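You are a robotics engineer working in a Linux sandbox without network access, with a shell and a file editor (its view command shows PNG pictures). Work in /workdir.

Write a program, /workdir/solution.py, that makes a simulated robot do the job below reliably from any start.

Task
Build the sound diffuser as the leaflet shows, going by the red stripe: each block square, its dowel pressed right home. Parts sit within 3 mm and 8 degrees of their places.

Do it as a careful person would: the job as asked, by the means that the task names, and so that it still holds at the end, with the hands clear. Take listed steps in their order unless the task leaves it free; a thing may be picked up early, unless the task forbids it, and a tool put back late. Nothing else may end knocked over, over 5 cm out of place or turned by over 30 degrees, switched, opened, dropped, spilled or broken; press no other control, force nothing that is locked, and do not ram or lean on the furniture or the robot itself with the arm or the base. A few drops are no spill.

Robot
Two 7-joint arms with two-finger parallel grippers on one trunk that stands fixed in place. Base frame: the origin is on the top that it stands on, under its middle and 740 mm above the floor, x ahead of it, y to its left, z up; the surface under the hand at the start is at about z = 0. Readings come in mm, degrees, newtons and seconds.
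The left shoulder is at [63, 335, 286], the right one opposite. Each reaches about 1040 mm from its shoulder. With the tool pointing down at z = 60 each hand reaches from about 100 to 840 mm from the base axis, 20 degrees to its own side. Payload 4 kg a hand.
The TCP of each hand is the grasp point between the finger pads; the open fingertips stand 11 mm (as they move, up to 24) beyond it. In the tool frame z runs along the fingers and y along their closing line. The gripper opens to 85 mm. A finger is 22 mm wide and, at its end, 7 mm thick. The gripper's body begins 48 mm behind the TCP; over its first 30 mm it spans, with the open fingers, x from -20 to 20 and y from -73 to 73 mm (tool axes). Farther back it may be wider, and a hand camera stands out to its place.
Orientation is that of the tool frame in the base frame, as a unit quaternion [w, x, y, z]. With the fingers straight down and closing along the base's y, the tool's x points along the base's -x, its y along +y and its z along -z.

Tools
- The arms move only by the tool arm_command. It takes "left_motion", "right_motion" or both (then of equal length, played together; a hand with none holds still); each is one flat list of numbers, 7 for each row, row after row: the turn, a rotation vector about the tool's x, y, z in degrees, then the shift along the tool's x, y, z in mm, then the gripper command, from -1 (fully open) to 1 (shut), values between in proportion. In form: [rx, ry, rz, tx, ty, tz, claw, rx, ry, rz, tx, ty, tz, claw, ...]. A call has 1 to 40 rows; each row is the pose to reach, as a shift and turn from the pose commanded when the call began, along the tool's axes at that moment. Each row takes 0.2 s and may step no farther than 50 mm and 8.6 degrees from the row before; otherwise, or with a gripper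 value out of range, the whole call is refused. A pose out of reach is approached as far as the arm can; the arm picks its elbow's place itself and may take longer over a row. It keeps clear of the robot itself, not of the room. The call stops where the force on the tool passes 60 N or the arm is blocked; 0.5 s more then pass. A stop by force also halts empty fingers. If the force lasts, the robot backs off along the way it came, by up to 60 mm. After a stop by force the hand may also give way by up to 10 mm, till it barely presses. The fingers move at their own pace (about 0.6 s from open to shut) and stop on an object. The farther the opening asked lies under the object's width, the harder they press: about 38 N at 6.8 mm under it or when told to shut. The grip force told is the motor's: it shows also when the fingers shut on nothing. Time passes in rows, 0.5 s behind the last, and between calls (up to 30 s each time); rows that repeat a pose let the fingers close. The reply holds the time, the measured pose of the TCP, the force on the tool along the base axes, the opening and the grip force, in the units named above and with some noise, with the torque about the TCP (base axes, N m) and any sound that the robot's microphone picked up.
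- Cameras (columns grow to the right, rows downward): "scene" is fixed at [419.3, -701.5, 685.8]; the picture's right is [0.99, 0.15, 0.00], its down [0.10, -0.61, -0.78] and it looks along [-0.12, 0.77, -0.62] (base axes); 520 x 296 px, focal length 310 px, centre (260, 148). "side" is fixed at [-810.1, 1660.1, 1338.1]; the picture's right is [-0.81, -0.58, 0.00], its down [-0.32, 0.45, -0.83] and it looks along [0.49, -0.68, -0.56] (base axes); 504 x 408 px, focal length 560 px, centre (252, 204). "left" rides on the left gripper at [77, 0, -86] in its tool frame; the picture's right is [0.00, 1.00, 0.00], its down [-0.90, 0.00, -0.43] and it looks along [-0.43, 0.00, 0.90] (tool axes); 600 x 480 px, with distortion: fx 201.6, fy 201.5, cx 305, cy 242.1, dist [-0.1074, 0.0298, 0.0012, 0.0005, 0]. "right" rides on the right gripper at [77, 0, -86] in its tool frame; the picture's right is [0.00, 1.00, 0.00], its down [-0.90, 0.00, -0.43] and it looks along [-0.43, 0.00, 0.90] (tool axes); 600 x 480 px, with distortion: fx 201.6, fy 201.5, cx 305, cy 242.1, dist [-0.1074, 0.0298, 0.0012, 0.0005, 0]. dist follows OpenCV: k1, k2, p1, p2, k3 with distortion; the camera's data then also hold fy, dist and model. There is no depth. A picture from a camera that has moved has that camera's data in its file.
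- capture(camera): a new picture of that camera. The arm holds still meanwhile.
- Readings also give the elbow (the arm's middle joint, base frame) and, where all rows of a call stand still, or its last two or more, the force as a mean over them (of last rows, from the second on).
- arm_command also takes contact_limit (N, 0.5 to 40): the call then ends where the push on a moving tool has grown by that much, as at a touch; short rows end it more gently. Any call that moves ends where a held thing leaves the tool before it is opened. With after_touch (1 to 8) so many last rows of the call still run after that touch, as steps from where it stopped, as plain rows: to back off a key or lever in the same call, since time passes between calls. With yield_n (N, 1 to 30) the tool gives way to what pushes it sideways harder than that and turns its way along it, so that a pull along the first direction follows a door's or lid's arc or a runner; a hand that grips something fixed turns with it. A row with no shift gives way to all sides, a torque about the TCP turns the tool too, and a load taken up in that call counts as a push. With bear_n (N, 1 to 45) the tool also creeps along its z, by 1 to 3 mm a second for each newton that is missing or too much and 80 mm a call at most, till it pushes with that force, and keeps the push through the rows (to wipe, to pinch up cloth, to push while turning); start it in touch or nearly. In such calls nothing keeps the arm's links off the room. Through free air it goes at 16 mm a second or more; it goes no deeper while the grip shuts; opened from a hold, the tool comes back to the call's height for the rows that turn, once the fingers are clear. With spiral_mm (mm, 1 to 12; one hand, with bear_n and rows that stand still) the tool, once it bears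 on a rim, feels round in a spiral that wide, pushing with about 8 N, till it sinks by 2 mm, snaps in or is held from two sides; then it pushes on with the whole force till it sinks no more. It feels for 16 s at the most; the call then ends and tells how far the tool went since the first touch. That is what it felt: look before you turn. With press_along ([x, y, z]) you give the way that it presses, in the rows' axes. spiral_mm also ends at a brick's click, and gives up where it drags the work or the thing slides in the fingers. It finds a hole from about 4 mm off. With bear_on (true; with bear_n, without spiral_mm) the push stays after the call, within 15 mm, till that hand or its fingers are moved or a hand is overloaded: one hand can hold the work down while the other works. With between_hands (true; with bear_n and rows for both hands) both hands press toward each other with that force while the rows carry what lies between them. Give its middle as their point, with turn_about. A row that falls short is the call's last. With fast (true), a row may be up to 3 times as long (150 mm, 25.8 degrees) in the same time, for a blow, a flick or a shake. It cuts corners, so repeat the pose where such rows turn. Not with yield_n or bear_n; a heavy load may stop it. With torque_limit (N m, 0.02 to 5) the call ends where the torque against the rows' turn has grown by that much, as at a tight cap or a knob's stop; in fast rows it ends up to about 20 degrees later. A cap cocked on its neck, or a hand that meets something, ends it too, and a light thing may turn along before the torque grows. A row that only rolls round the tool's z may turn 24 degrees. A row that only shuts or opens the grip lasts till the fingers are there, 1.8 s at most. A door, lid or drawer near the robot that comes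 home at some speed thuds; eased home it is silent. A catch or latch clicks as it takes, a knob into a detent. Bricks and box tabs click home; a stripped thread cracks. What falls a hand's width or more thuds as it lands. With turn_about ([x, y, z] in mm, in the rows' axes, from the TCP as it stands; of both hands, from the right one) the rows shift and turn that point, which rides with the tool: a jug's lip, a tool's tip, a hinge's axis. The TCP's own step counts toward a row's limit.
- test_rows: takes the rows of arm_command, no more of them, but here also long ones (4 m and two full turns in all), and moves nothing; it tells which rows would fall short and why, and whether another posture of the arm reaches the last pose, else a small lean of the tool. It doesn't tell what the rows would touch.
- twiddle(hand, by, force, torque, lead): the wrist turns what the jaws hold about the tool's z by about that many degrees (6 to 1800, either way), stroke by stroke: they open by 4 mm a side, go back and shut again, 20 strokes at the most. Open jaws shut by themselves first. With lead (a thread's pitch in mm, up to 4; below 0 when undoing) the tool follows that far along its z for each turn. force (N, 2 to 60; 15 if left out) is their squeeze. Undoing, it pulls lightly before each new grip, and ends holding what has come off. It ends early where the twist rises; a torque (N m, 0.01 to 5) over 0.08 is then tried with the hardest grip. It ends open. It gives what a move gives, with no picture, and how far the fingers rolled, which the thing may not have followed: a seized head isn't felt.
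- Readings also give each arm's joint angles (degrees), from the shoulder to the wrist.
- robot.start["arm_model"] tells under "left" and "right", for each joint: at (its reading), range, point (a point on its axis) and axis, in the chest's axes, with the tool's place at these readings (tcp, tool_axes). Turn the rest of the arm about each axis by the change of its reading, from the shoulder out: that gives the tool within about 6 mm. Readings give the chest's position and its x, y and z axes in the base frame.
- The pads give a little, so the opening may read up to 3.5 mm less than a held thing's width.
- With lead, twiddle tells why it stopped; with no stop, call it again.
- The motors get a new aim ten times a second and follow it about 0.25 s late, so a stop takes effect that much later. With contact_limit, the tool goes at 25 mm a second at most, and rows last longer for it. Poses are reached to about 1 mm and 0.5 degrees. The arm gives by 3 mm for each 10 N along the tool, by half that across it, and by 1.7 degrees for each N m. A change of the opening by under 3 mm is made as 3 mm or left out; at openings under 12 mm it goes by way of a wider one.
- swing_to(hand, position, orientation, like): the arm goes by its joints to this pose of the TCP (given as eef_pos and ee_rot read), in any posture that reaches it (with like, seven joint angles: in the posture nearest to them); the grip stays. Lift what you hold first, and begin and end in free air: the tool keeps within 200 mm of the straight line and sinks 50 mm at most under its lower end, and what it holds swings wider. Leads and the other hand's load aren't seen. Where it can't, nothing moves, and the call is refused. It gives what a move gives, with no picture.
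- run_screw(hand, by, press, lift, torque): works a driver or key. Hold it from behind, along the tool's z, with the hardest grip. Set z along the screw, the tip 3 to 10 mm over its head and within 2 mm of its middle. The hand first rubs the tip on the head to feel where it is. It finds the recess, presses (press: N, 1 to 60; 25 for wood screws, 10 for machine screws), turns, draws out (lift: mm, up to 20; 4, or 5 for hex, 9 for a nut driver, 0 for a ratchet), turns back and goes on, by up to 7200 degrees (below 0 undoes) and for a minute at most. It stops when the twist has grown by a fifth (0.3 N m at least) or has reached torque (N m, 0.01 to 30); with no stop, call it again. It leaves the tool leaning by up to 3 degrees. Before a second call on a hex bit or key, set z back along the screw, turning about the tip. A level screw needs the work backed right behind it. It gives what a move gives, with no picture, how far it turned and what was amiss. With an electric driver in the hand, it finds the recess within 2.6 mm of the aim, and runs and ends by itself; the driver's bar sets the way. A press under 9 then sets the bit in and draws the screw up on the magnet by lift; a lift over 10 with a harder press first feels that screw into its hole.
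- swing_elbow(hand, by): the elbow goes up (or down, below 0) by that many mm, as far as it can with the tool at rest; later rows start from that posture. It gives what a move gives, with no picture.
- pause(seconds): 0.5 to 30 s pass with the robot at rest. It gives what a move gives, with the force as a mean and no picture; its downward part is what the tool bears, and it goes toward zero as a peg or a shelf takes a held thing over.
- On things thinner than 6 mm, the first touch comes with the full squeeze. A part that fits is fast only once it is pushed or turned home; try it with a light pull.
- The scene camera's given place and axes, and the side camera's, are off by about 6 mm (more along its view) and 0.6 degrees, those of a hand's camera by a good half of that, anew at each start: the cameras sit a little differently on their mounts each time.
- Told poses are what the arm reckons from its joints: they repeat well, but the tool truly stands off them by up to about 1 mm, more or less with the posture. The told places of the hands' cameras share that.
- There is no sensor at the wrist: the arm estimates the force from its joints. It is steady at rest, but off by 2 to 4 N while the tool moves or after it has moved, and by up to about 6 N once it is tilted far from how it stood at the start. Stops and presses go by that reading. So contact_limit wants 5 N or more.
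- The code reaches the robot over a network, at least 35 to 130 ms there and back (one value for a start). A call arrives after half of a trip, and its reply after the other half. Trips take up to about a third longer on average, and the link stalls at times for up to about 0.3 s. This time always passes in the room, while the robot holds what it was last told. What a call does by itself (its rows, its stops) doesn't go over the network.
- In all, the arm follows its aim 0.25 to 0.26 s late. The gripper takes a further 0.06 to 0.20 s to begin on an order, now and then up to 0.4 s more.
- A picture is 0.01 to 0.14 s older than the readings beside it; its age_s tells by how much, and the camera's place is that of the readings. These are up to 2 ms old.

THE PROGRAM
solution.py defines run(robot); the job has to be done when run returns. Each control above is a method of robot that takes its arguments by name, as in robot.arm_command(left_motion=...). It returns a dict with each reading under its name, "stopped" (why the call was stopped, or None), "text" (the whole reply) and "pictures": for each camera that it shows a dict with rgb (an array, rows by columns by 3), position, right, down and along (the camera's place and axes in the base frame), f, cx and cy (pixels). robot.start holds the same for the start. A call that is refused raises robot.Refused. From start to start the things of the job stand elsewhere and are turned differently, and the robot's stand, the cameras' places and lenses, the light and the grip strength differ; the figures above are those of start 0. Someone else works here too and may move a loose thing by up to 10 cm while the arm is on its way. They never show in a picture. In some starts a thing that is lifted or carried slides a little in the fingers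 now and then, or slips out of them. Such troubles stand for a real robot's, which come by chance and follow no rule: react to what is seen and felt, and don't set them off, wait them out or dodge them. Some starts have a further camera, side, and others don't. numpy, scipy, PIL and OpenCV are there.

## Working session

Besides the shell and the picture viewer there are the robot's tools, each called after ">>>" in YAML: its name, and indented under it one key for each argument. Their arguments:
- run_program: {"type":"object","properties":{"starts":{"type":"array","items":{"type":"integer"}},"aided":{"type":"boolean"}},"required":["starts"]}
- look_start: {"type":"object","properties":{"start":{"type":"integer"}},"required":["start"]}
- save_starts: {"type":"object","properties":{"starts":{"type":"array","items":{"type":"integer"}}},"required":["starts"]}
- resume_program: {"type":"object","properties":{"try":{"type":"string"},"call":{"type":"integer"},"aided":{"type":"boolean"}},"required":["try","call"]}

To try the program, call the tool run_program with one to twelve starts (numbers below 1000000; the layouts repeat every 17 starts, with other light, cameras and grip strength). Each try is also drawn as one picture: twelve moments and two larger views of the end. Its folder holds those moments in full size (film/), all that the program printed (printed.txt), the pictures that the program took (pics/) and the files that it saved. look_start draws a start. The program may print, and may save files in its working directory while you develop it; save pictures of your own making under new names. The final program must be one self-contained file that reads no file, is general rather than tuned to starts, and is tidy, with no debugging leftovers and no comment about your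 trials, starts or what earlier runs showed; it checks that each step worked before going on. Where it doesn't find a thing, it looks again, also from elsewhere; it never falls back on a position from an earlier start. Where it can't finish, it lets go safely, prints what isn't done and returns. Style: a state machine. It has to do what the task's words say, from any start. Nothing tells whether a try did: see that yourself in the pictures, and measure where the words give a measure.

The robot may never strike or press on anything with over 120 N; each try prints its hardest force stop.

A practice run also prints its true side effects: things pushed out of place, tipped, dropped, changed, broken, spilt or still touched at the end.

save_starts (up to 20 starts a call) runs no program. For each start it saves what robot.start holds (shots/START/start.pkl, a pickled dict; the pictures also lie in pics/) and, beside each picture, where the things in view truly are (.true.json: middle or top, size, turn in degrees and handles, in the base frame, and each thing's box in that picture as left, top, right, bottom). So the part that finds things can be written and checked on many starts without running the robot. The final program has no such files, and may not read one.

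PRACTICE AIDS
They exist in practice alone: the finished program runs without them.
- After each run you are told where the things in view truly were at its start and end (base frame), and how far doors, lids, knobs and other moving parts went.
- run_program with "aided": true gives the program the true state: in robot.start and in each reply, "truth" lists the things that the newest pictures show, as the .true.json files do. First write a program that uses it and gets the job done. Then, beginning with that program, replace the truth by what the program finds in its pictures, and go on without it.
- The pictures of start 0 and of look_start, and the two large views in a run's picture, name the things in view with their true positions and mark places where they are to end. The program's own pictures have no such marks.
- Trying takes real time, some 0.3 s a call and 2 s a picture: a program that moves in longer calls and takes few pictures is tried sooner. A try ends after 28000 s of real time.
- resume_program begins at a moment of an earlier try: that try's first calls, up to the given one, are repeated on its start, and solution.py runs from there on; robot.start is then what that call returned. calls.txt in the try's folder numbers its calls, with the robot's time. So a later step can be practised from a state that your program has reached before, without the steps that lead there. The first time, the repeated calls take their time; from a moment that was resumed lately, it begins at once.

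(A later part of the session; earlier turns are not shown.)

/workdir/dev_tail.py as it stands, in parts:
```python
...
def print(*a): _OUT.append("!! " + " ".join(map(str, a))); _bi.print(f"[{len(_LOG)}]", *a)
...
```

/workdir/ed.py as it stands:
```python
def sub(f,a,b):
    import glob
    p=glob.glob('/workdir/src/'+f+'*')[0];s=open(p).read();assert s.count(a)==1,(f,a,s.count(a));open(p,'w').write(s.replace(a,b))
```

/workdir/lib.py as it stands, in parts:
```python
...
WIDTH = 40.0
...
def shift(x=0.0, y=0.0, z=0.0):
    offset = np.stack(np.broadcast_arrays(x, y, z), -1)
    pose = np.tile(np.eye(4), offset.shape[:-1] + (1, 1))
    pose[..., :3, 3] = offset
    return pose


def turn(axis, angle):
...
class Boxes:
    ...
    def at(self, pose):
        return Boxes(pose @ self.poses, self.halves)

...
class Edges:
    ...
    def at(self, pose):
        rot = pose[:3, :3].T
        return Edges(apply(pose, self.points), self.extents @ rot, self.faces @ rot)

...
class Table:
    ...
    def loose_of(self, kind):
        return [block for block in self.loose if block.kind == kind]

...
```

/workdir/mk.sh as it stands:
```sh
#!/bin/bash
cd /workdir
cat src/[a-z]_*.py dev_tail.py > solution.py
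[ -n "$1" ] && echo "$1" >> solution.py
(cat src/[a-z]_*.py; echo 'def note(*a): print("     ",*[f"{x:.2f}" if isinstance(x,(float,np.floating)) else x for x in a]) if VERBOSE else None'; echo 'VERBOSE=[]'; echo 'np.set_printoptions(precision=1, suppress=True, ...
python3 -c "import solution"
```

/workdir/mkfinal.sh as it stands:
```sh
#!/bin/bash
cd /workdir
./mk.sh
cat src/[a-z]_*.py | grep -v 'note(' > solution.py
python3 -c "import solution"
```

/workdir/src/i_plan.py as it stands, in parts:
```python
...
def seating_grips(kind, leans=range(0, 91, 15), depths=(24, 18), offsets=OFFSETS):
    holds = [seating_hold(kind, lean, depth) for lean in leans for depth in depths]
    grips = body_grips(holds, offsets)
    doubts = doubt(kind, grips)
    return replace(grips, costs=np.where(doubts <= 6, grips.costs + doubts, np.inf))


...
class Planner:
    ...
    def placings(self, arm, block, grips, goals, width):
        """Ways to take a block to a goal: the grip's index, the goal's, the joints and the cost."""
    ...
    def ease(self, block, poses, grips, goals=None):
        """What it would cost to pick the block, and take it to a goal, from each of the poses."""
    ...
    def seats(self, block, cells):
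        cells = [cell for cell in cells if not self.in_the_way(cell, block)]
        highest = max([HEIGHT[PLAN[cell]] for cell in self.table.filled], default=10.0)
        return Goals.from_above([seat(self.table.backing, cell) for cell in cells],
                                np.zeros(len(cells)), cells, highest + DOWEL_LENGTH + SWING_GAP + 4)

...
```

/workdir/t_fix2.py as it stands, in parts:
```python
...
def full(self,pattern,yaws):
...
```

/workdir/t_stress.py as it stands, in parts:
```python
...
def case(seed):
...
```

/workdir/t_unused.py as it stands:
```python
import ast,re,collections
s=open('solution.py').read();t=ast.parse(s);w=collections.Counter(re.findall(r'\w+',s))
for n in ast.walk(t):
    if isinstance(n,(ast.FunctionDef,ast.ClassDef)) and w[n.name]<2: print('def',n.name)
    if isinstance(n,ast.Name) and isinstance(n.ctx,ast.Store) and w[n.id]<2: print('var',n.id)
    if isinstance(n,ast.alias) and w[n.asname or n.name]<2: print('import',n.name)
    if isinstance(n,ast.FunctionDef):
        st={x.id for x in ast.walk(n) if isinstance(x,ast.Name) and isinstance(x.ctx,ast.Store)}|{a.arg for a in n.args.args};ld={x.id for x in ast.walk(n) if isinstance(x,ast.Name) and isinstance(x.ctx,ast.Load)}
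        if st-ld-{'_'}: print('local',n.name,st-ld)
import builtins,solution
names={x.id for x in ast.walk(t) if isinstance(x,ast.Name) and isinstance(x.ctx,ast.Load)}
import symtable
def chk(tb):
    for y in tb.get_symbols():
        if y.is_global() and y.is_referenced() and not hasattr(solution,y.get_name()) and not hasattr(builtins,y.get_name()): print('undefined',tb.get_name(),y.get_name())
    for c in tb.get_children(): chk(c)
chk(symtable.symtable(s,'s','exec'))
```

```bash
cd /workdir && cat > t_200.py <<'E'
from t_stress import *
b,blk,rng=case(200);t=b.table;P=b.planner
for bl in t.loose_of('short'):
    if bl is not blk: t.loose.remove(bl)
t.filled+=[(1,1),(3,2)]
cell=(0,0)
for lean in range(0,61,15):
  for depth in (24,18):
    row=[]
    for off in (0,5,10,15):
        g=seating_grips('short',[lean],[depth],[off])
        lying = shift(z=WIDTH / 2) @ turn("z", np.arange(0, 360, 30)) @ turn("y", 90)
        poses=(shift(*t.spots.T)[:, None] @ lying).reshape(-1, 4, 4)
        e=P.ease(blk,poses,g,P.seats(blk,[cell]))
        on=np.full(8,np.inf)
        for a in b.arms:
            gi,_,_,c=P.placings(a,blk,g.poses,P.seats(blk,[cell]),WIDTH)
            np.minimum.at(on,gi,c)
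        row.append('%5.1f on %s'%(e.min(),on[:2]))
    print('  ',lean,depth,row)
E
python3 t_200.py; sed -n 1,132p src/c_arm.py
```

```text
   0 24 [' 30.0 on [1. 1.]', ' 30.0 on [1. 1.]', ' 30.0 on [1. 1.]', ' 30.0 on [1. 1.]']
   0 18 [' 30.0 on [0. 0.]', ' 30.0 on [0. 0.]', ' 30.0 on [0. 0.]', ' 30.0 on [0. 0.]']
   15 24 ['  7.2 on [1. 1.]', '  5.2 on [1. 1.]', '  6.1 on [1. 1.]', '  7.7 on [1. 1.]']
   15 18 ['  8.2 on [0. 0.]', '  6.2 on [0. 0.]', '  7.1 on [0. 0.]', '  8.7 on [0. 0.]']
   30 24 ['  5.3 on [1. 2.]', ' 15.1 on [ 1. inf]', ' 16.0 on [ 1. inf]', ' 12.4 on [ 1. inf]']
   30 18 ['  5.3 on [0. 0.]', '  6.9 on [0. 2.]', ' 17.5 on [ 0. inf]', ' 13.5 on [ 0. inf]']
   45 24 [' 15.5 on [inf inf]', ' 14.9 on [inf inf]', ' 15.8 on [inf inf]', ' 17.3 on [inf inf]']
   45 18 ['  7.2 on [2. 2.]', ' 16.4 on [inf inf]', ' 17.3 on [inf inf]', ' 18.8 on [inf inf]']
   60 24 [' 15.7 on [inf inf]', ' 15.3 on [inf inf]', ' 16.2 on [inf inf]', ' 17.7 on [inf inf]']
   60 18 [' 17.2 on [inf inf]', ' 16.8 on [inf inf]', ' 17.7 on [inf inf]', ' 19.2 on [inf inf]']
# ---------------------------------------------------------------------------------- the robot

FULL_OPENING = 85.0
FINGER_HALF_WIDTH, PAD_LENGTH = 11.0, 38.0
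PALM = Boxes.spanning((-20, 20, -43, 43, -96, -48))
WRIST = Boxes.spanning((-38, 38, -38, 38, -260, -96), (-54, -20, -18, 18, -120, -80),
                       (36, 98, -23, 23, -124, -78), (30, 74, -46, 46, -172, -140))
LINK_RADIUS, UPPER_ARM_BALLS = 55.0, 7
MAST = (Boxes.spanning((-55, 55, -55, 55, 0, 55), (-95, 82, -28, 28, 55, 115))
        + Boxes.spanning((-18, 18, -18, 18, 0, 900)).at(shift(8, 0, 110) @ turn("y", -13)))


def fingertip(opening):
    """How far the fingertips stand beyond the TCP: they swing forward as they shut."""
    return -32.4 + np.sqrt(57.15 ** 2 - (opening / 2 - 5.4) ** 2)


def fingers(opening):
    """Both fingers, in the tool's frame."""
    pad, tip, side = opening / 2, fingertip(opening), FINGER_HALF_WIDTH
    spans = []
    for s in (-1, 1):
        spans += [(-side, side, s * pad, s * (pad + 7), tip - 6, tip),
                  (-side, side, s * pad, s * (pad + 13), tip - PAD_LENGTH, tip - 5),
                  (-15, 15, s * (pad + 1), s * (pad + 31), tip - 54, tip - PAD_LENGTH),
                  (-20, 20, s * (pad + 1), s * (58 + 0.38 * pad), -92, tip - 52)]
    return Boxes.spanning(*spans)


def hand_shape(opening):
    """The hand and its camera, with some room to spare around all but the fingertips."""
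    return fingers(opening).grown(np.array(2 * [0, 0, 1, 3])[:, None]) + (PALM + WRIST).grown(6.0)


def alike(joints, other, degrees):
    return np.abs(joints - other).max(-1) < degrees


class Kinematics:
    """One arm: shoulder, elbow and wrist, with roll and pitch joints taking turns."""

    ELBOW_ROLLS = np.array([0.0, 35.0, -35.0, 70.0, -70.0])
    LIMIT_MARGIN = np.array([8.0, 8.0, 8.0, 2.0, 6.0, 3.0, 6.0])

    def __init__(self, model, chest):
        self.limits = np.array(model["range"], float)
        self.limits[5, 0] = 5.0  # the wrist stays bent one way, clear of its singular posture
        self.refused = []  # swings (start, end) that the robot would not make
        self.points = apply(chest, np.array(model["point"], float))
        self.axes = unit(np.array(model["axis"], float) @ chest[:3, :3].T)
        self.tool = chest @ frame(model["tcp"], model["tool_axes"])
        tool, points, axes = self.chain(-np.array([model["at"]], float))
        self.tool, self.points, self.axes = tool[0], points[0], axes[0]  # at zero angles
        self.signs = np.sign(self.axes.sum(1))
        self.shoulder = np.r_[self.points[0, :2], self.points[1, 2]]
        self.upper_arm, self.forearm = np.diff(self.points[[1, 3, 5], 2])
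        self.wrist_length = self.tool[2, 3] - self.points[5, 2]
        height = self.shoulder[2] + LINK_RADIUS
        slabs = shift(*self.shoulder[:2], height / 2) @ turn("z", np.arange(0, 180, 45))
        self.column = Boxes(slabs, np.tile([47, 20, height / 2], (4, 1)))

    def chain(self, joints):
        """The tool's pose and the joints' points and axes, for rows of joint angles."""
        pose = np.tile(np.eye(4), (len(joints), 1, 1))
        points, axes = [], []
        for point, axis, angles in zip(self.points, self.axes, joints.T):
            points.append(pose[:, :3, :3] @ point + place_of(pose))
            axes.append(pose[:, :3, :3] @ axis)
            about = from_vector(angles[:, None] * np.r_[0, 0, 0, axis])
            pose = pose @ shift(*point) @ about @ shift(*-point)
        return pose @ self.tool, np.stack(points, 1), np.stack(axes, 1)

    def follow(self, joints, goals, steps=3):
        """Joint angles for nearby poses by the least joint motion, as the arm follows rows."""
        for _ in range(steps):
            tool, points, axes = self.chain(joints)
            levers = (place_of(tool)[:, None] - points) / 1e3
            moves = np.concatenate([np.cross(axes, levers), axes], 2)
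            twist = Rotation.from_matrix(goals[:, :3, :3] @ np.swapaxes(tool[:, :3, :3], 1, 2))
            error = np.c_[(place_of(goals) - place_of(tool)) / 1e3, twist.as_rotvec()]
            normal = np.swapaxes(moves, 1, 2) @ moves + 1e-5 * np.eye(6)
            joints = joints + np.degrees(moves @ np.linalg.solve(normal, error[..., None]))[..., 0]
        return joints

    def rough_postures(self, goals):
        """Several postures for each pose, leaving out the small offsets between the links."""
        wrist = place_of(goals) - self.wrist_length * goals[:, :3, 2] - self.shoulder
        x, y, z = wrist.T[..., None]
        roll = np.radians(self.ELBOW_ROLLS) + 0 * x
        bend = ((x * x + y * y + z * z - self.upper_arm ** 2 - self.forearm ** 2)
                / (2 * self.upper_arm * self.forearm))
        elbow = np.arccos(np.clip(bend, -1, 1)) + 0 * roll
        out, along = self.forearm * np.sin(elbow), self.upper_arm + self.forearm * np.cos(elbow)
        ahead, aside = out * np.cos(roll), out * np.sin(roll)
        reach_squared = x * x + y * y - aside ** 2
        reach = np.sqrt(np.maximum(reach_squared, 0))
        pitch = np.arctan2(reach, z) - np.arctan2(ahead, along)
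        arm = np.degrees([np.arctan2(y, x) - np.arctan2(aside, reach), pitch, roll, elbow])
        forearm = turn("z", arm[0]) @ turn("y", arm[1]) @ turn("z", arm[2]) @ turn("y", arm[3])
        rest = (np.swapaxes(forearm, -1, -2)[..., :3, :3]
                @ (goals[:, None, :3, :3] @ self.tool[:3, :3].T))
        hand = np.degrees([np.arctan2(rest[..., 1, 2], rest[..., 0, 2]),
                           np.arccos(np.clip(rest[..., 2, 2], -1, 1)),
                           np.arctan2(rest[..., 2, 1], -rest[..., 2, 0])])
        joints = (np.moveaxis(np.r_[arm, hand], 0, -1) * self.signs + 180) % 360 - 180
        joints[(np.abs(bend) > 0.96) | (reach_squared < 0)] = np.nan
        return joints

    def room(self, joints):
        """Degrees to the nearest joint limit, less a margin; not a number if out of reach."""
        free = np.minimum(joints - self.limits[:, 0], self.limits[:, 1] - joints)
        return (free - self.LIMIT_MARGIN).min(-1)

    def strain(self, joints):
        """How much a posture is to be avoided: the elbow swung out or a joint near its limit."""
        room, refusals = self.room(joints), sum(alike(joints, end, 15) for _, end in self.refused)
        strain = (np.abs(joints[..., 2]) / 40 + np.maximum(12 - room, 0) / 4
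                  + np.maximum(35 - joints[..., 3], 0) / 10 + 3.0 * refusals)
        return np.where((room > 0) & (refusals < 3), strain, np.inf)

    def easiest_posture(self, goal):
        postures = self.rough_postures(goal[None])[0]
        return self.follow(postures[[self.strain(postures).argmin()]], goal[None])[0]

    def body(self, joints):
        """The tool's poses and the middles of balls that cover upper arm and forearm."""
        tool, points, _ = self.chain(joints)
        upper = np.linspace(points[:, 1], points[:, 3], UPPER_ARM_BALLS + 1, axis=1)[:, 1:]
        fore = np.linspace(points[:, 3], points[:, 5], 7, axis=1)[:, 1:]
        return tool, np.concatenate([upper, fore], 1)
```

```bash
cd /workdir && python3 - <<'E'
from ed import sub
sub('i','seating_grips(block.kind, [30, 45, 60], [24], [5])','seating_grips(block.kind, [30, 60], [24], [0])')
E
./mk.sh && (timeout 560 python3 t_stress.py "[200,203,233,251,296]+list(range(300,330))" > /tmp/sa.txt & timeout 560 python3 t_stress.py "range(330,370)" > /tmp/sb.txt; wait); cat /tmp/sa.txt /tmp/sb.txt
```

```text
200 ok short [55. 91. 20.] [-70.  71.   0.] leaf [-167. -394.]  l5 r10 *r15L *r10 6s
203 ok short [ 204. -239.   15.] [   0.    0. -100.] leaf [ 160. -257.]  *l16L *r9 3s
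233 ok short [106.  42.  15.] [  -0.    0. -100.] leaf [ -88. -365.]  r7 *l16L *r8 2s
251 ok short [370. 416.  15.] [  -0.    0. -100.] leaf [-455.  -46.]  r10 *l17L *r8 3s
296 ok short [ 429. -144.   15.] [  -0.   -0. -100.] leaf [-17. -37.]  l4 r10 *l21L *l15L *l7 7s
300 ok short [320. 239.  20.] [-87.  50.   0.] leaf [-362. -145.]  r5 l9 *r12L *l8 5s
301 ok medium [ 28. 189.  20.] [97. 26.  0.] leaf [-231. -450.]  r7 *r7 1s
302 ok tall [538. 466.  20.] [98. 18.  0.] leaf [-487.  126.]  l10 *l8L *l6 3s
303 ok medium [ 135. -407.   20.] [ 53. -85.   0.] leaf [ 487. -344.]  *r7 0s
304 ok tall [143. 273.  20.] [-70. -71.   0.] leaf [-405. -364.]  r12 *r14L *r7 2s
305 ok short [64. 94. 20.] [-95. -30.   0.] leaf [-165. -416.]  *r13L *l7 2s
306 ok tall [ 27. 508.  20.] [99. 12.  0.] leaf [-299. -426.]  r7 *l8 1s
307 ok tall [155.  -4.  20.] [ 82. -57.   0.] leaf [ -49. -314.]  *r9 0s
308 ok long [ 469. -531.   20.] [ 15. -99.   0.] leaf [366. -13.]  l7 *r9L *l8 3s
309 ok long [ 163. -552.   20.] [-75. -67.   0.] leaf [ 409. -305.]  r2 l2 *r11 5s
310 ok short [167. 357.  20.] [-41. -91.   0.] leaf [-421. -307.]  r8 *r14L *r7 3s
311 ok medium [ 99. 242.  20.] [-31. -95.   0.] leaf [ -75. -364.]  r5 *l12 1s
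312 ok short [ 340. -206.   20.] [99. 13.  0.] leaf [ 224. -107.]  l3 r7 *l18L *r8 4s
313 ok medium [316. 283.  30.] [  -0.   -0. -100.] leaf [-443. -152.]  l4 *l12L *r8 5s
314 ok long [ 79. 183.  20.] [-88.  48.   0.] leaf [-327. -396.]  l2 l11 *r8L *l7 5s
315 ok long [595. 237.  20.] [  -7. -100.    0.] leaf [-387.   92.]  l2 *r10 2s
316 ok short [  84. -546.   20.] [-99. -11.   0.] leaf [ 403. -418.]  l4 r5 r8L *r13 4s
317 ok short [ 106. -451.   20.] [ 36. -93.   0.] leaf [ 322. -374.]  *r8 0s
318 ok short [433.  30.  20.] [-100.    6.    0.] leaf [-90. -38.]  r8 *r10 1s
319 ok tall [ 113. -256.   60.] [  -0.   -0. -100.] leaf [ 185. -375.]  *l13L *r7 3s
320 ok short [ 198. -449.   20.] [ 70. -72.   0.] leaf [ 530. -282.]  *r8 0s
321 ok medium [233. 275.  20.] [38. 92.  0.] leaf [-416. -274.]  *r8L *l6 2s
322 ok short [492. 187.  20.] [ 97. -22.   0.] leaf [-282.    6.]  l7 *l8L *l8 3s
323 ok tall [ 91. 495.  20.] [  -4. -100.    0.] leaf [-284. -362.]  r7 *l10L *r8 3s
324 ok medium [369. 291.  20.] [-41.  91.   0.] leaf [-354. -114.]  *l13 0s
325 ok short [ 134. -238.   20.] [-66. -76.   0.] leaf [  68. -343.]  r5 l9 *l11L *l6 5s
326 ok short [ 401. -609.   20.] [-28. -96.   0.] leaf [472. -67.]  *r11L *l7 3s
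327 ok medium [ 314. -469.   20.] [-49. -87.   0.] leaf [ 405. -159.]  r3 *r7 1s
328 ok medium [ 436. -249.   20.] [-83.  55.   0.] leaf [401.  -5.]  r5 *r9L *r8 3s
329 ok long [ 288. -298.   40.] [100.  -7.   0.] leaf [ 316. -160.]  r2 *r8L *r7 3s
330 ok long [ 344. -547.   20.] [-48. -88.   0.] leaf [ 386. -121.]  r5 *r7 3s
331 ok short [  79. -195.   20.] [-16. -99.   0.] leaf [  51. -397.]  r6 *l13L *l7 3s
332 ok medium [ 66. -94.  20.] [ 60. -80.   0.] leaf [ -15. -409.]  l7 *l8 1s
333 ok short [583. 200.  20.] [ 35. -94.   0.] leaf [-288.  156.]  *l11L *r8 3s
334 ok long [141. 205.  20.] [-62. -78.   0.] leaf [-333. -325.]  *r9 0s
335 ok short [  72. -214.   20.] [-87.  50.   0.] leaf [ 169. -388.]  r7 *l14L *l9 3s
336 ok medium [ 231. -426.   20.] [-25. -97.   0.] leaf [ 366. -276.]  *r8 0s
337 ok medium [ 69. 108.  20.] [ 74. -67.   0.] leaf [ -28. -406.]  l2 *r9L *r6 3s
338 ok long [521. 325.  20.] [-79. -61.   0.] leaf [-495.    7.]  l2 r2 *r7 6s
339 ok short [131. 296.  20.] [ 62. -78.   0.] leaf [-370. -360.]  r5 *r7 3s
340 ok short [261. 573.  20.] [-78.  63.   0.] leaf [-358. -190.]  l3 l5 *l12 5s
341 ok tall [  61. -176.   20.] [ 87. -49.   0.] leaf [ 127. -400.]  *r12 0s
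342 ok long [ 391. -553.   20.] [93. 37.  0.] leaf [387. -91.]  *r7 0s
343 ok short [ 199. -535.   15.] [   0.    0. -100.] leaf [ 393. -267.]  r7 *r17L *l8 5s
344 ok short [487. 381.  20.] [25. 97.  0.] leaf [-446.   13.]  r8 *l11 1s
345 ok medium [251. 593.  20.] [100.   9.   0.] leaf [-432. -227.]  r5 *l13 1s
346 ok long [158. 341.  20.] [-88. -48.   0.] leaf [-324. -286.]  r2 r2 *l13L *r8 6s
347 ok long [586. 334.  20.] [-87.  50.   0.] leaf [-495.  118.]  *l8 0s
348 ok short [450. -13.  20.] [-67. -74.   0.] leaf [-130.  -26.]  *l13 1s
349 ok tall [403. -58.  20.] [  4. 100.   0.] leaf [-77. -76.]  *l8 1s
350 ok short [117. 272.  15.] [  -0.    0. -100.] leaf [-407. -301.]  *r18L *r8 2s
351 ok long [101. 203.  20.] [-38.  93.   0.] leaf [-331. -366.]  *r8L *l7 3s
352 ok medium [  52. -152.   20.] [-58. -81.   0.] leaf [ 108. -411.]  r6 *l8L *r7 3s
353 ok short [ 583. -386.   20.] [  -7. -100.    0.] leaf [365.  79.]  *r6 0s
354 ok long [ 510. -347.   20.] [ 97. -26.   0.] leaf [430.  31.]  *r7L *r6 3s
355 ok long [ 524. -538.   20.] [92. 38.  0.] leaf [363.  98.]  l2 r2 *r9 6s
356 ok short [459. 188.  20.] [85. 52.  0.] leaf [-282.  -27.]  r5 *l6 4s
357 ok long [ 106. -110.   20.] [38. 92.  0.] leaf [ 322. -362.]  r9 *l8L *l6 3s
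358 ok long [ 538. -528.   20.] [-92. -38.   0.] leaf [456.  93.]  *r7 0s
359 ok medium [485. 192.  20.] [-89.  46.   0.] leaf [-357.   14.]  *r9 0s
360 ok tall [286. 105.  40.] [91. 42.  0.] leaf [-245. -165.]  *l7 0s
361 ok long [ 274. -355.   40.] [-26. -96.   0.] leaf [ 291. -198.]  *r7 0s
362 ok long [ 172. -205.   20.] [-96.  26.   0.] leaf [ 368. -271.]  *l9 0s
363 ok short [559. 318.  20.] [64. 77.  0.] leaf [-298.  114.]  l3 r7 *l11 4s
364 ok long [110.  46.  45.] [   0.    0. -100.] leaf [-206. -357.]  r11 *r13L *l7 4s
365 ok short [ 530. -561.   20.] [78. 63.  0.] leaf [419.  53.]  r6 *r8 2s
366 ok short [ 424. -247.   15.] [  -0.   -0. -100.] leaf [110. -39.]  l3 r27L *l21L r9L r9 *l21L *l20L r11L r9L l15L l16L r6L *l14L *l7 26s
367 ok long [593. 292.  20.] [-95. -32.   0.] leaf [-378.  175.]  *r9 1s
368 ok tall [234. 274.  20.] [97. 23.  0.] leaf [-399. -231.]  *l7 0s
369 ok tall [  22. -117.   20.] [100.   8.   0.] leaf [  75. -442.]  *l9 1s
```

```bash
cd /workdir && ./mkfinal.sh && wc -l solution.py && awk 'length>100' solution.py | wc -l && grep -n -i "note(\|truth\|pickle\|open(\|imwrite\|print(" solution.py; python3 t_unused.py; python3 -m pyflakes solution.py 2>&1 | head; grep -n -i "start\b\|trial\|earlier\| run " solution.py | grep '#\|"""'
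```

```text
2282 solution.py
0
1914:                print(f"{state.name.lower()}: {reason}")
2176:        print("Not done: " + "; ".join(left) if left else "All ten blocks are home.")
def __len__
def survey
def choose
def tug
def align
def insert
def back_off
def let_go
def check
def straighten
def press
def recover
def inspect
def finish
undefined top row
undefined top kinds
undefined top column
undefined top kind
undefined top cell
python3.13: No module named pyflakes
129:    """Poses along the straight way from start (left out) to end."""
248:        self.refused = []  # swings (start, end) that the robot would not make
460:        """From (start, end, normal, other normal) for each straight edge."""
```

```bash
cd /workdir && cat src/h_motion.py src/e_things.py
```

```text
# ---------------------------------------------------------------------------------- moving

ROW_SECONDS = 0.2
TOUCH_FORCE = 8.0
GIVE = 0.35  # mm that the hand yields for each newton
REST = (280, 520, 330, 70)  # where an idle hand waits: x, y, z and yaw, counted outward


class Link:
    """The connection to the robot, with its newest readings."""

    def __init__(self, robot):
        self.robot, self.readings = robot, robot.start
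        self.heard_snap = False  # a dowel snaps as it goes home

    def call(self, control, **arguments):
        try:
            reply = getattr(self.robot, control)(**arguments)
        except self.robot.Refused as refusal:
            raise NoWay(f"{control} was refused: {refusal}") from refusal
        self.heard_snap |= "snap" in str(reply.get("heard"))
        if "left_eef_pos" in reply:
            self.readings = reply
        return reply


class Arm:
    def __init__(self, link, side):
        self.link, self.side, self.outward = link, side, 1 if side == "left" else -1
        start = link.readings
        chest = frame(start["chest position"], start["chest axes"])
        self.kinematics = Kinematics(start["arm_model"][side], chest)
        self.mount = Mount(inverse(self.pose) @ shift(*start["pictures"][side]["position"]))
        self.claw = -1.0
        self.idle_force = self.reading("wrist_force")
        self.held = None  # the block between the fingers
        self.grip = None  # the tool's pose in that block's frame
        self.rest = self.kinematics.easiest_posture(self.own_side(*REST))

    def own_side(self, x, y, z, yaw):
        """A pose with the tool pointing down; y and yaw count outward."""
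        return shift(x, self.outward * y, z) @ turn("z", self.outward * yaw) @ DOWN

    def reading(self, name):
        return np.array(self.link.readings[f"{self.side}_{name}"], float)

    @property
    def joints(self):
        return self.reading("joint angles")

    @property
    def opening(self):
        return float(np.clip(self.reading("opening"), 0, FULL_OPENING))

    @property
    def pose(self):
        axes = Rotation.from_quat(np.roll(self.reading("ee_rot"), -1)).as_matrix().T
        return frame(self.reading("eef_pos"), axes)

    @property
    def load(self):
        return Block(self.held.kind, inverse(self.grip)).boxes if self.held else Boxes()

    @property
    def shape(self):
        return hand_shape(self.opening) + self.load

    def is_at(self, joints, near=5.0):
        """Whether the arm has about this posture, with the tool within so many mm of its place."""
        off = to_vector(inverse(self.pose) @ self.kinematics.chain(joints[None])[0][0])
        return max(length(off[:3]), 2 * length(off[3:])) < near and alike(self.joints, joints, 25)

    def holds(self, width):
        return self.claw == 1 and width - 5 < self.opening < width + 3

    def take(self, block):
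        """Notes a block as held, in the one of its frames whose y is the fingers' closing line."""
        grips = QUARTER_TURNS @ inverse(block.pose) @ self.pose
        grip = grips[grips[:, 1, 1].argmax()]
        lean = np.degrees(np.arctan2(-grip[0, 2], -grip[2, 2]))
        self.held, self.grip = block, shift(grip[0, 3], 0, grip[2, 3]) @ turn("y", lean) @ DOWN

    def check_load(self):
        if self.held and not self.holds(WIDTH):
            kind, self.held = self.held.kind, None
            raise Hindered(f"the {kind} block has slipped out of the fingers")

    def boxes(self, joints):
        """The whole arm in a posture."""
        tool, balls = self.kinematics.body(joints[None])
        links = Boxes(shift(*balls[0].T), np.full(balls[0].shape, 0.9 * LINK_RADIUS))
        return self.shape.at(tool[0]) + links + self.kinematics.column

    def play(self, rows, **options):
        motion = [float(n) for row in rows for n in (*np.roll(to_vector(row), 3), self.claw)]
        return self.link.call("arm_command", **{f"{self.side}_motion": motion}, **options)

    def glide(self, *goals, speed, **options):
        """Goes straight from pose to pose, at about so many mm a second."""
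        stops = inverse(self.pose) @ np.array([self.pose, *goals])
        step = max(speed * ROW_SECONDS, length(np.diff(place_of(stops), axis=0)).sum() / 24)
        rows = [row for leg in zip(stops, stops[1:]) for row in line_between(*leg, step)]
        return self.play([*rows, stops[-1]], **options)

    def feel(self, *goals, speed=25.0, force=TOUCH_FORCE):
        """Goes through the poses unless it touches something; tells whether it got there."""
        return not self.glide(*goals, speed=speed, contact_limit=force)["stopped"]

    def bear_down(self, force, seconds, aside=(0, 0), **options):
        """Pushes straight down for a while, first going aside by so much in x and y."""
        shares = np.minimum(np.arange(1, round(seconds / ROW_SECONDS) + 1) / 3, 1)
        self.play(shift(*np.outer(aside @ self.pose[:2, :3], shares)), bear_n=force,
                  press_along=(-self.pose[2, :3]).tolist(), **options)

    def push_home(self, force):
        """Pushes until a dowel snaps, taking back what the hand strays sideways under the load."""
        start = self.pose
        for _ in range(3):
            if not self.link.heard_snap:
                self.bear_down(force, 2.4, np.clip((start - self.pose)[:2, 3], -4, 4))

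    def ease_off(self):
        """Takes back a push by as much as the arm has given under it."""
        excess = self.reading("wrist_force")[2] - self.idle_force[2]
        if excess > 5:
            self.glide(shift(z=GIVE * excess) @ self.pose, speed=25)

    def set_opening(self, opening):
        claw = 1 - 2 * opening / FULL_OPENING
        if claw != self.claw:
            self.claw = claw
            self.play(3 * [np.eye(4)])

    def swing(self, joints):
        """Goes to a posture by the joints; tells whether the robot took the order."""
        goal = self.kinematics.chain(joints[None])[0][0]
        quaternion = np.roll(Rotation.from_matrix(goal[:3, :3]).as_quat(), 1)
        try:
            reply = self.link.call("swing_to", hand=self.side, position=place_of(goal).tolist(),
                                   orientation=quaternion.tolist(), like=joints.tolist())
        except NoWay:
            self.kinematics.refused.append((self.joints, joints))
            note("refused", self.joints, joints)
            return False
        self.check_load()
        if length(place_of(self.pose) - place_of(goal)) > 8:
            raise Hindered(f"the {self.side} arm fell short: {reply['stopped']}")
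        return True

    def look(self, screens):
        self.link.call("pause", seconds=0.5)
        self.idle_force = self.reading("wrist_force")
        picture = self.link.call("capture", camera=self.side)["pictures"][self.side]
        hand = fingers(self.opening) + PALM
        return View(picture, self.pose, self.mount, hand, screens + self.kinematics.column)


# ---------------------------------------------------------------------------------- the leaflet

SHEET = turn("x", 90 - LEAFLET_LEAN)  # the printed face in the leaflet's frame, y up its slope
# For some heights up the sheet: where it is blank, and where its pictures are.
SHEET_PATTERN = {
    45: ((-206, -106, 48, 57, 196, 204), (-170, -140, -65, -35, -5, 70, 110, 150, 181)),
    75: ((-200, -120, -100, 52, 57, 196, 204), (-165, -140, -60, -25, 10, 70, 110, 181)),
    112: ((-180, -120, -90, 30, 55, 196, 204), (-28, -8, 70, 100, 150, 181)),
    152: ((-180, -120, -60, 0, 60, 110, 190), ()),
    195: ((-204, -101, 110), (-175, -150, -125, 150, 170)),
}


def leaflet_boxes(pose):
    """The sheet, its foot and its strut."""
    side = LEAFLET_HALF_WIDTH
    return (Boxes.spanning((-side, side, 0, LEAFLET_SLOPE, -6, 0)).at(SHEET)
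            + Boxes.spanning((-side, side, 2, LEAFLET_DEPTH, 0, 5),
                             (-135, 135, 80, LEAFLET_DEPTH - 10, 0, 130))).at(pose)


def leaflet_pattern():
    pattern = []
    for height, (blank, printed) in SHEET_PATTERN.items():
        for xs, colours in ((blank, (PALE,)), (printed, (OTHER,))):
            if xs:
                pattern.append((apply(SHEET, grid(xs, [height])).round(3), colours, len(xs)))
    return pattern


def leaflet_agreement(view, pose, screens):
    """How often the sheet's blank places look lighter than its printed ones, if in sight."""
    pattern, lights = placed(leaflet_pattern(), pose), []
    for wanted in ((PALE,), (OTHER,)):
        points = np.concatenate([points for points, colours, _ in pattern if colours == wanted])
        seen = view.shows(points, screens)
        if seen.mean() < 0.4:
            return np.nan
        lights.append(sample(view.rgb, view.project(points[seen]))[:, 2] + 10)
    return np.mean(lights[0][:, None] > 1.15 * lights[1])


def by_contrast(view):
    """Labels that tell print from blank paper by its being darker than its surroundings."""
    light = view.rgb[..., 2] + 10
    dark = light < 0.75 * cv2.morphologyEx(light, cv2.MORPH_CLOSE, np.ones((91, 91), np.uint8))
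    return np.select([view.labels == HIDDEN, dark], [HIDDEN, OTHER], PALE)


def find_leaflet(views):
    pose, score = Overhead(views, by_contrast).match(leaflet_pattern(), np.arange(-150, -29, 2))
    if score < 0.66:
        return None
    side = LEAFLET_HALF_WIDTH
    edges = (Edges.of_outline(rectangle(-side, side, 7, LEAFLET_SLOPE), UP, 20)
             + Edges.of_outline(rectangle(64, 188, 19, 122), UP, 8)).at(SHEET)
    for reach in (5, 3):
        marks = [find_edges(view, edges, pose, Boxes(), reach) for view in views]
        pose = fit_pose(marks, pose, (8, 8, 0.01, 0.01, 0.01, 2))
    return pose


# ---------------------------------------------------------------------------------- the blocks

@dataclass(eq=False)
class Block:
    """A block's frame lies in the middle of its body; the dowel points along -z."""
    kind: str
    pose: np.ndarray
    views: list = field(default_factory=list)
    times_shifted: int = 0
    times_pressed: int = 0

    @property
    def half(self):
        return np.array([WIDTH, WIDTH, HEIGHT[self.kind]]) / 2

    @property
    def body(self):
        return Boxes(self.pose[None], self.half[None])

    @property
    def boxes(self):
        r, foot = DOWEL_RADIUS, -self.half[2]
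        return self.body + Boxes.spanning((-r, r, -r, r, foot - DOWEL_LENGTH, foot)).at(self.pose)

    @property
    def inner_points(self):
        return apply(self.pose, LATTICE * (self.half - 7))

    @property
    def pattern(self):
        """How the block may look: light and shade can make orange and brown alike."""
        colour, alike_colours = COLOUR[self.kind], (ORANGE, BROWN)
        return [(self.inner_points, alike_colours if colour in alike_colours else (colour,))]


def bodies(blocks):
    return sum((block.body for block in blocks), Boxes())


class Silhouette:
    """Rates a block's poses by how much of its colour, and how little else, they cover."""

    def __init__(self, view, block, screens):
        self.view, self.half, labels = view, block.half, view.labels
        around = place_of(block.pose) + CORNERS * (block.half[2] + 25)
        pixels = view.project(around)
        self.origin = np.clip(pixels.min(0), 0, view.size - 2).astype(int)
        end = np.clip(pixels.max(0), self.origin + 2, view.size).astype(int)
        worth = np.where(labels >= YELLOW, -0.3, -1.0)
        own = labels == COLOUR[block.kind]
        worth[own] = np.where(view.covered_by(screens)[own], 0.0, 1.0)
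        in_front = screens.crossings(view.eye, block.body.grown(-8.0).corners()[0]).any(1)
        worth[(labels == HIDDEN) | view.covered_by(screens[in_front])] = 0.0
        worth = worth[self.origin[1]:end[1], self.origin[0]:end[0]].astype(np.float32)
        self.running_sum = np.cumsum(cv2.GaussianBlur(worth, (0, 0), 1.0), 1)
        toward = unit(view.eye - place_of(block.pose))
        a = unit(np.cross(toward, [0.6, 0.8, 0.01]))
        patch = view.project(place_of(block.pose) + np.array([0 * a, a, np.cross(toward, a)]))
        usual_area = (WIDTH + 2 * HEIGHT[block.kind]) * WIDTH / 2
        self.scale = 1 / max(abs(np.linalg.det(patch[1:] - patch[0])) * usual_area, 1.0)

    def rate(self, poses):
        """For each pose the worth of the pixels in its outline, summed along that outline."""
        corners = self.view.project(apply(poses, CORNERS * self.half)) - self.origin
        eye = ((self.view.eye - place_of(poses))[:, None] @ poses[:, :3, :3])[:, 0]
        facing = (np.einsum("efk,nk->nef", BOX_EDGE_FACES, eye)
                  > np.abs(BOX_EDGE_FACES) @ self.half)
        sense = facing[..., 1] * 1.0 - facing[..., 0]
        pose, edge = np.nonzero(sense)
        start = corners[pose, BOX_EDGES[edge, 0]].astype(np.float32)
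        run = corners[pose, BOX_EDGES[edge, 1]].astype(np.float32) - start
        rise = sense[pose, edge] * run[:, 1] * self.scale
        steps = (np.arange(10, dtype=np.float32)[:, None] + 0.5) / 10
        pixels = (start - np.float32([0.5, 0]))[:, None] + steps * run[:, None]
        return np.bincount(pose, sample(self.running_sum, pixels).mean(1) * rise, len(poses))


def climb(rate, poses, spread, rounds, rng, tries=24):
    """Random hill climbing from several poses at once, keeping fewer of them as it goes."""
    for _ in range(rounds):
        steps = rng.normal(size=(len(poses), tries, 6)) * spread
        steps *= rng.random((len(poses), tries, 6)) < 0.6
        steps[:, 0] = 0
        trials = poses[:, None] @ from_vector(steps)
        scores = rate(trials.reshape(-1, 4, 4)).reshape(len(poses), tries)
        order = np.argsort(-scores.max(1))[:max(int(0.75 * len(poses)), 6)]
        poses = trials[order, scores.argmax(1)[order]]
        spread = np.multiply(spread, 0.15 ** (1 / rounds))
    return poses[0]


def rating(block, views, screens):
    """A function that rates poses of the block by its silhouettes."""
    silhouettes = [Silhouette(view, block, screens) for view in views]

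    def rate(poses):
        lowest = poses[:, 2, 3] - np.abs(poses[:, 2, :3]) @ block.half
        return np.mean([s.rate(poses) for s in silhouettes], 0) - 0.02 * np.maximum(-2 - lowest, 0)

    return rate


def search_block(block, screens, rng):
    """The pose of a block whose place is roughly known."""
    rate = rating(block, block.views, screens)
    starts = [turn("z", yaw) for yaw in range(0, 90, 22)]
    starts += [turn("z", yaw) @ turn("x", 90) for yaw in range(0, 180, 15)]
    starts += [turn("z", yaw) @ turn("x", 42) @ turn("z", roll)
               for yaw in range(0, 360, 30) for roll in (0, 45)]
    poses = shift(*place_of(block.pose)) @ np.array(starts)
    best = climb(rate, poses, (6, 6, 7, 10, 10, 14), 12, rng)
    if block.kind == "short":
        others = [best @ turn("x", 90), best @ turn("y", 90)]
    else:
        others = [best @ turn("z", 30), best @ turn("z", -30)]
    return climb(rate, np.array(2 * [best, *others]), (2, 2, 2, 4, 4, 6), 10, rng)


def fit_edges(edges, pose, views, screens, leeway, reaches=(3.5, 2.5, 1.5)):
    """How well the edges fit near a pose, and the pose at which they fit best."""
    expected = pose
    for reach in reaches:
        marks = [find_edges(view, edges, pose, screens, reach) for view in views]
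        pose = fit_pose(marks, pose, leeway, expected)
    return support(marks, pose), pose


def refine_block(block, pose, views, screens):
    return fit_edges(Edges.of_box(block.half, 7), pose, views, screens, (4, 4, 4, 6, 6, 6))


def refine_seated_block(block, home, view, screens):
    """Fits a block that can only lean and turn about its dowel."""
    body = shift(z=block.half[2] + DOWEL_LENGTH / 2)
    fit, dowel = fit_edges(Edges.of_box(block.half, 7).at(body), home @ inverse(body), [view],
                           screens, (0.3, 0.3, 0.5, 2, 2, 4), (5, 3.5, 2.5, 1.5))
    return fit, dowel @ body


def find_grip(view, kind, grip):
    """The tool's pose in the frame of the block it holds, which can only slide between the pads."""
    view = View(view.lens, view.tool, view.mount, PALM.at(shift(z=-6)), Boxes())
    block = Block(kind, view.tool @ inverse(grip))
    pads = fingers(WIDTH - 3).at(view.tool)
    tip, sides = -block.half[2] - DOWEL_LENGTH, (DOWEL_RADIUS, -DOWEL_RADIUS)
    dowel = ([((x, -5, tip), (x, 5, tip), (np.sign(x), 0, 0), -UP) for x in sides]
             + [((0, y, tip - 2), (0, y, tip + 12), (1, 0, 0), (-1, 0, 0)) for y in sides])
    edges = Edges.of_box(block.half, 5) + Edges.of_lines(dowel, 2)
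    rate = rating(block, [view], pads)

    def fitted(pose):
        for reach in (4.0, 2.5, 1.5, 1.5):
            marks = find_edges(view, edges, pose, pads + Block(kind, pose).body.grown(-0.5), reach)
            pose = fit_pose([marks], pose, (10, 0.7, 10, 0.5, 10, 0.5), block.pose)
        found = np.exp(-(marks.misses(pose) / 0.6) ** 2) @ length(marks.directions)
        slide = length(to_vector(inverse(block.pose) @ pose))
        return found - marks.sought / 2 + 20 * rate(pose[None])[0] - 2 * np.sqrt(slide), pose

    steps, pivoted = np.arange(-22, 23, 2.0), turn("y", np.arange(-36, 37, 4)) @ inverse(grip)
    slid = view.tool @ shift(steps[:, None], 0, steps).reshape(-1, 4, 4) @ pivoted[:, None]
    guesses = [*view.tool @ pivoted] + [poses[rate(poses).argmax()] for poses in slid]
    _, pose = max(map(fitted, guesses), key=lambda fit: fit[0])
    note("grip", _, to_vector(inverse(block.pose) @ pose))
    return inverse(pose) @ view.tool


def dowel_evidence(block, pose, screens):
    """Above zero if the views show a dowel where the pose has it, below zero if they show none."""
    axis = apply(pose, np.outer(-block.half[2] - np.array([2.0, 5.0, 8.0, 11.0]), UP))
    screens = screens + block.body.grown(1.0)
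    evidence = 0.0
    for view in block.views:
        aside = 2.3 * DOWEL_RADIUS * unit(np.cross(pose[:3, 2], view.eye - axis))
        points = np.array([axis, axis + aside, axis - aside])
        seen = view.shows(points.reshape(-1, 3), screens).reshape(3, -1).all(0)
        middle, left, right = np.log(sample(view.rgb, view.project(points)) + 10)
        contrast = np.minimum(length(middle - left), length(middle - right))
        labels = view.label_at(points)
        on_block = block.body.hide(view.eye, axis + 30 * unit(axis - view.eye))
        on_wood = (labels[1:] == WOOD).any(0)
        wooden = on_block | np.isin(labels[0], (WOOD, YELLOW))
        vote = np.clip(wooden * contrast / np.where(on_block, 0.45, 0.13) - 1, -1, 1)
        weight = np.where(on_block, 1.0, np.where(on_wood, 0.1, 0.5))
        evidence += (vote * weight * seen).mean() * min(350 / length(view.eye - axis[0]), 2.0) ** 2
    return evidence


def orient_block(block, screens, trust=0.0):
    """Turns the block's frame over if its views show the dowel at the other end."""
    flipped = block.pose @ turn("x", 180)
    if dowel_evidence(block, flipped, screens) > dowel_evidence(block, block.pose, screens) + trust:
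        block.pose = flipped


VOXELS = MAP_POINTS[::2, ::2, None] + np.arange(12.0, 190.0, 2 * CELL)[:, None] * UP


def find_blocks(views, wanted, known, rng):
    """Finds up to so many blocks of each kind apart from the known boxes, where the views agree."""
    voxels = VOXELS.reshape(-1, 3)
    labels = np.array([view.label_at(voxels) for view in views])
    found = []

    def blurred(votes, width):
        return ndimage.gaussian_filter(votes.reshape(VOXELS.shape[:3]) ** 2, width).ravel()

    for kind, count in wanted.items():
        near = np.flatnonzero((labels == COLOUR[kind]).sum(0) >= 2)
        near = near[known.distances(voxels[near]).min(0) > 8]
        hidden = [known.hide(view.eye, voxels[near]) for view in views]
        seen = np.where(hidden, HIDDEN, labels[:, near])
        hits, coloured = (seen == COLOUR[kind]).sum(0), (seen >= YELLOW).sum(0)
        votes = np.zeros(len(voxels))
        votes[near] = (hits >= 2) * hits / ((seen != HIDDEN).sum(0) - 0.6 * (coloured - hits) + 0.7)
        widespread = np.minimum(2.5 * blurred(votes, 8), 0.9)  # as the floor and furniture are
        candidates = {}
        for _ in range(count + 6):
            smooth = blurred(votes, 1.3) * (1 - widespread)
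            if smooth.max() < 0.12 or sum(merit > 0.6 for merit in candidates.values()) >= count:
                break
            seed = voxels[smooth.argmax()]
            votes[near[length(voxels[near] - seed) < 25]] = 0
            screens = known + bodies(found + list(candidates))
            block, merit = block_at(seed, kind, views, screens, rng)
            note("block", kind, place_of(block.pose), merit, len(block.views))
            if merit > 0.35:
                candidates[block] = merit
                votes[near[block.body.distances(voxels[near])[0] < 14]] = 0
        found += sorted(candidates, key=candidates.get, reverse=True)[:count]
    return found


def block_at(place, kind, views, screens, rng):
    """The block that fits best around a place, and how well (0 to 1)."""
    views = sorted((view for view in views if view.shows(place[None], screens)[0]),
                   key=lambda view: length(view.eye - place))
    block = Block(kind, shift(*place), views[:6])
    if len(views) < 2:
        return block, 0.0
    fit, block.pose = refine_block(block, search_block(block, screens, rng), block.views, screens)
    shares = [view.agreement([(block.inner_points, (COLOUR[kind],))], screens) for view in views]
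    if np.isfinite(shares).sum() < 2 or screens.distances(place_of(block.pose)[None]).min() < 10:
        return block, 0.0
    lowest = block.body.corners()[..., 2].min()
    afloat = lowest > BOARD_TOP + WIDTH + 6 and screens.gap_to(block.body) > 6
    return block, 0.0 if afloat else fit * np.nanmean(shares)


# ---------------------------------------------------------------------------------- the backing

def seat(backing, cell):
    """The pose of the block that belongs in a cell, when it is right home."""
    return backing @ shift(*HOLES[cell]) @ shift(z=HEIGHT[PLAN[cell]] / 2)


def seated_blocks(backing, cells):
    return [Block(PLAN[cell], seat(backing, cell)) for cell in cells]


def backing_pattern(filled):
    """The backing's stripe, its rim and the blocks that are in it."""
    x, y, _ = BACKING_HALF - 7
    rim = np.r_[grid((-x, x), np.linspace(-y, y, 9)), grid(np.linspace(-x, x, 9), [y]),
                grid((-80, -60, 60, 80), [STRIPE_Y])]
    pattern = [(grid(np.linspace(-44, 44, 9), [STRIPE_Y]), (RED,), 1.0), (rim, (WOOD,), 1.0)]
    for cell in filled:
        top = HOLES[cell] + grid((-13, 13), (-13, 13), HEIGHT[PLAN[cell]])
        pattern.append((top, (COLOUR[PLAN[cell]],), 0.25))
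    return pattern


def with_red_widened(view):
    """Labels by which views agree on the narrow stripe before their cameras are calibrated."""
    return np.where(ndimage.maximum_filter(view.labels == RED, 7), RED, view.labels)


def find_backing(views, filled):
    overhead = Overhead(views, with_red_widened)
    x, y, _ = BACKING_HALF + 15
    around = np.r_[grid((-x, x), np.linspace(-y, y, 5)), grid(np.linspace(-x, x, 5), (-y, y))]
    pattern = backing_pattern(filled) + [(around, (PALE,), 0.3)]
    pose, score = overhead.match(placed(pattern, shift(z=BOARD_TOP)), np.arange(0, 360, 3))
    note("rough backing", place_of(pose), yaw_of(pose), score)
    return pose @ shift(z=BOARD_TOP) if score > 0.5 else None


def find_holes(view, pose, cells, screens, reach):
    """The middles of the backing's open holes, within so many mm of where the pose puts them."""
    steps = np.arange(-reach - 7, reach + 7.1, 0.5)
    patch = grid(steps, steps).reshape(len(steps), len(steps), 3)
    points, pixels, sought = [], [], 0
    for hole in (HOLES[cell] for cell in cells):
        rim = apply(pose, hole + rectangle(-6, 6, -6, 6))
        if not view.shows(rim, screens).all() or unit(view.eye - rim[0])[2] < 0.55:
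            continue
        sought += 2
        light = sample(view.rgb, view.project(apply(pose, hole + patch)))[..., 0]
        dark = 1 - light / max(np.percentile(light, 65), 1.0)
        spot = cv2.GaussianBlur(dark, (0, 0), 4) - cv2.GaussianBlur(dark, (0, 0), 10)
        middle = patch.reshape(-1, 3)[np.argmax(spot * (length(patch) <= reach))]
        radius = length(patch - middle)
        ring = dark[(radius > 7.5) & (radius < 9)]
        depth = dark[radius < 2].mean() - np.median(ring)
        if depth < 0.25 or np.ptp(ring) > 0.6 * depth:
            continue
        weight = np.clip((dark - np.median(ring)) / depth - 0.25, 0, 0.35) * (radius < 7.5)
        middle = (patch * weight[..., None]).sum((0, 1)) / weight.sum()
        points += [hole, hole]
        pixels += 2 * [view.project(apply(pose, (hole + middle)[None]))[0]]
    return Marks(view, np.reshape(points, (-1, 3)), np.reshape(pixels, (-1, 2)),
                 np.tile(1.5 * np.eye(2), (len(points) // 2, 1)), sought)


def backing_marks(view, pose, filled, screens, reach):
    """The holes and the edges of the backing and of its blocks, as found in a view."""
    (x, y, _), (a, b) = BACKING_HALF, STRIPE_HALF
    edges = (Edges.of_outline(rectangle(-x, x, -y, y), UP, 20)
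             + Edges.of_outline(rectangle(-a, a, STRIPE_Y - b, STRIPE_Y + b), UP, 20))
    for block in seated_blocks(np.eye(4), filled):
        top = Edges.of_box(block.half, 18)
        edges += top[top.points[:, 2] > block.half[2] - 1].at(block.pose)
    screens = screens + bodies(seated_blocks(pose, filled))
    pixels = reach * view.lens["f"] / length(view.eye - place_of(pose))
    return [find_holes(view, pose, [cell for cell in PLAN if cell not in filled], screens, reach),
            find_edges(view, edges, pose, screens, max(pixels, 1.5))]


def refine_backing(views, pose, filled, screens):
    """How well the backing fits near a pose (not a number if hidden), and where it fits best."""
    expected = shift(z=BOARD_TOP - pose[2, 3]) @ pose
    for reach in (7.0, 4.0, 2.0):
        marks = [m for view in views for m in backing_marks(view, pose, filled, screens, reach)]
        if sum(m.sought for m in marks) < 10:
            return np.nan, expected
        pose = fit_pose(marks, pose, (3, 3, 0.3, 0.001, 0.001, 2), expected)
    note("backing", support(marks, pose), [(len(m), m.sought) for m in marks[:2]], place_of(pose), yaw_of(pose))
    return support(marks, pose), pose


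def calibrate(mount, views, backing):
    """Finds how a hand's camera sits, from its views of the empty backing's holes."""

    def unpack(numbers):
        return from_vector(numbers[:6]), backing @ shift(*numbers[6:9]) @ turn("z", numbers[9])

    def misses(numbers):
        error, pose = unpack(numbers)
        seen = [m.misses(pose, m.view.told_pose @ error) / 0.6 for m in marks]
        height = (pose[2, 3] - BOARD_TOP) / 0.3
        return np.concatenate(seen + [numbers[:6] / (3, 3, 5, 0.35, 0.35, 0.35), [height]])

    numbers, pose = np.zeros(10), backing
    for reach in (14.0, 7.0, 4.0):
        marks = [find_holes(view, pose, PLAN, Boxes(), reach) for view in views]
        marks = [m for m in marks if len(m) >= 8]
        numbers = least_squares(misses, numbers, loss="cauchy", f_scale=reach / 3).x
        mount.error, pose = unpack(numbers)
    mount.calibrated = sum(np.median(np.abs(m.misses(pose))) < 0.9 for m in marks) >= 3
    note("mount", numbers, [(len(m)//2, round(float(np.median(np.abs(m.misses(pose)))),2)) for m in marks])
    if not mount.calibrated:
        mount.error = np.eye(4)
```

```bash
cd /workdir && cat src/[a-z]_*.py | grep -v 'note(' | diff - solution.py && echo "solution.py is the final build" && python3 -c "import solution" && cp solution.py final_023.py && rm -rf src_023 && cp -r src src_023 && ls runs | tail -8
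```

```text
solution.py is the final build
019_start850014
020_start115
022_start115
022_start16
022_start31
022_start47
022_start52
022_start57
```

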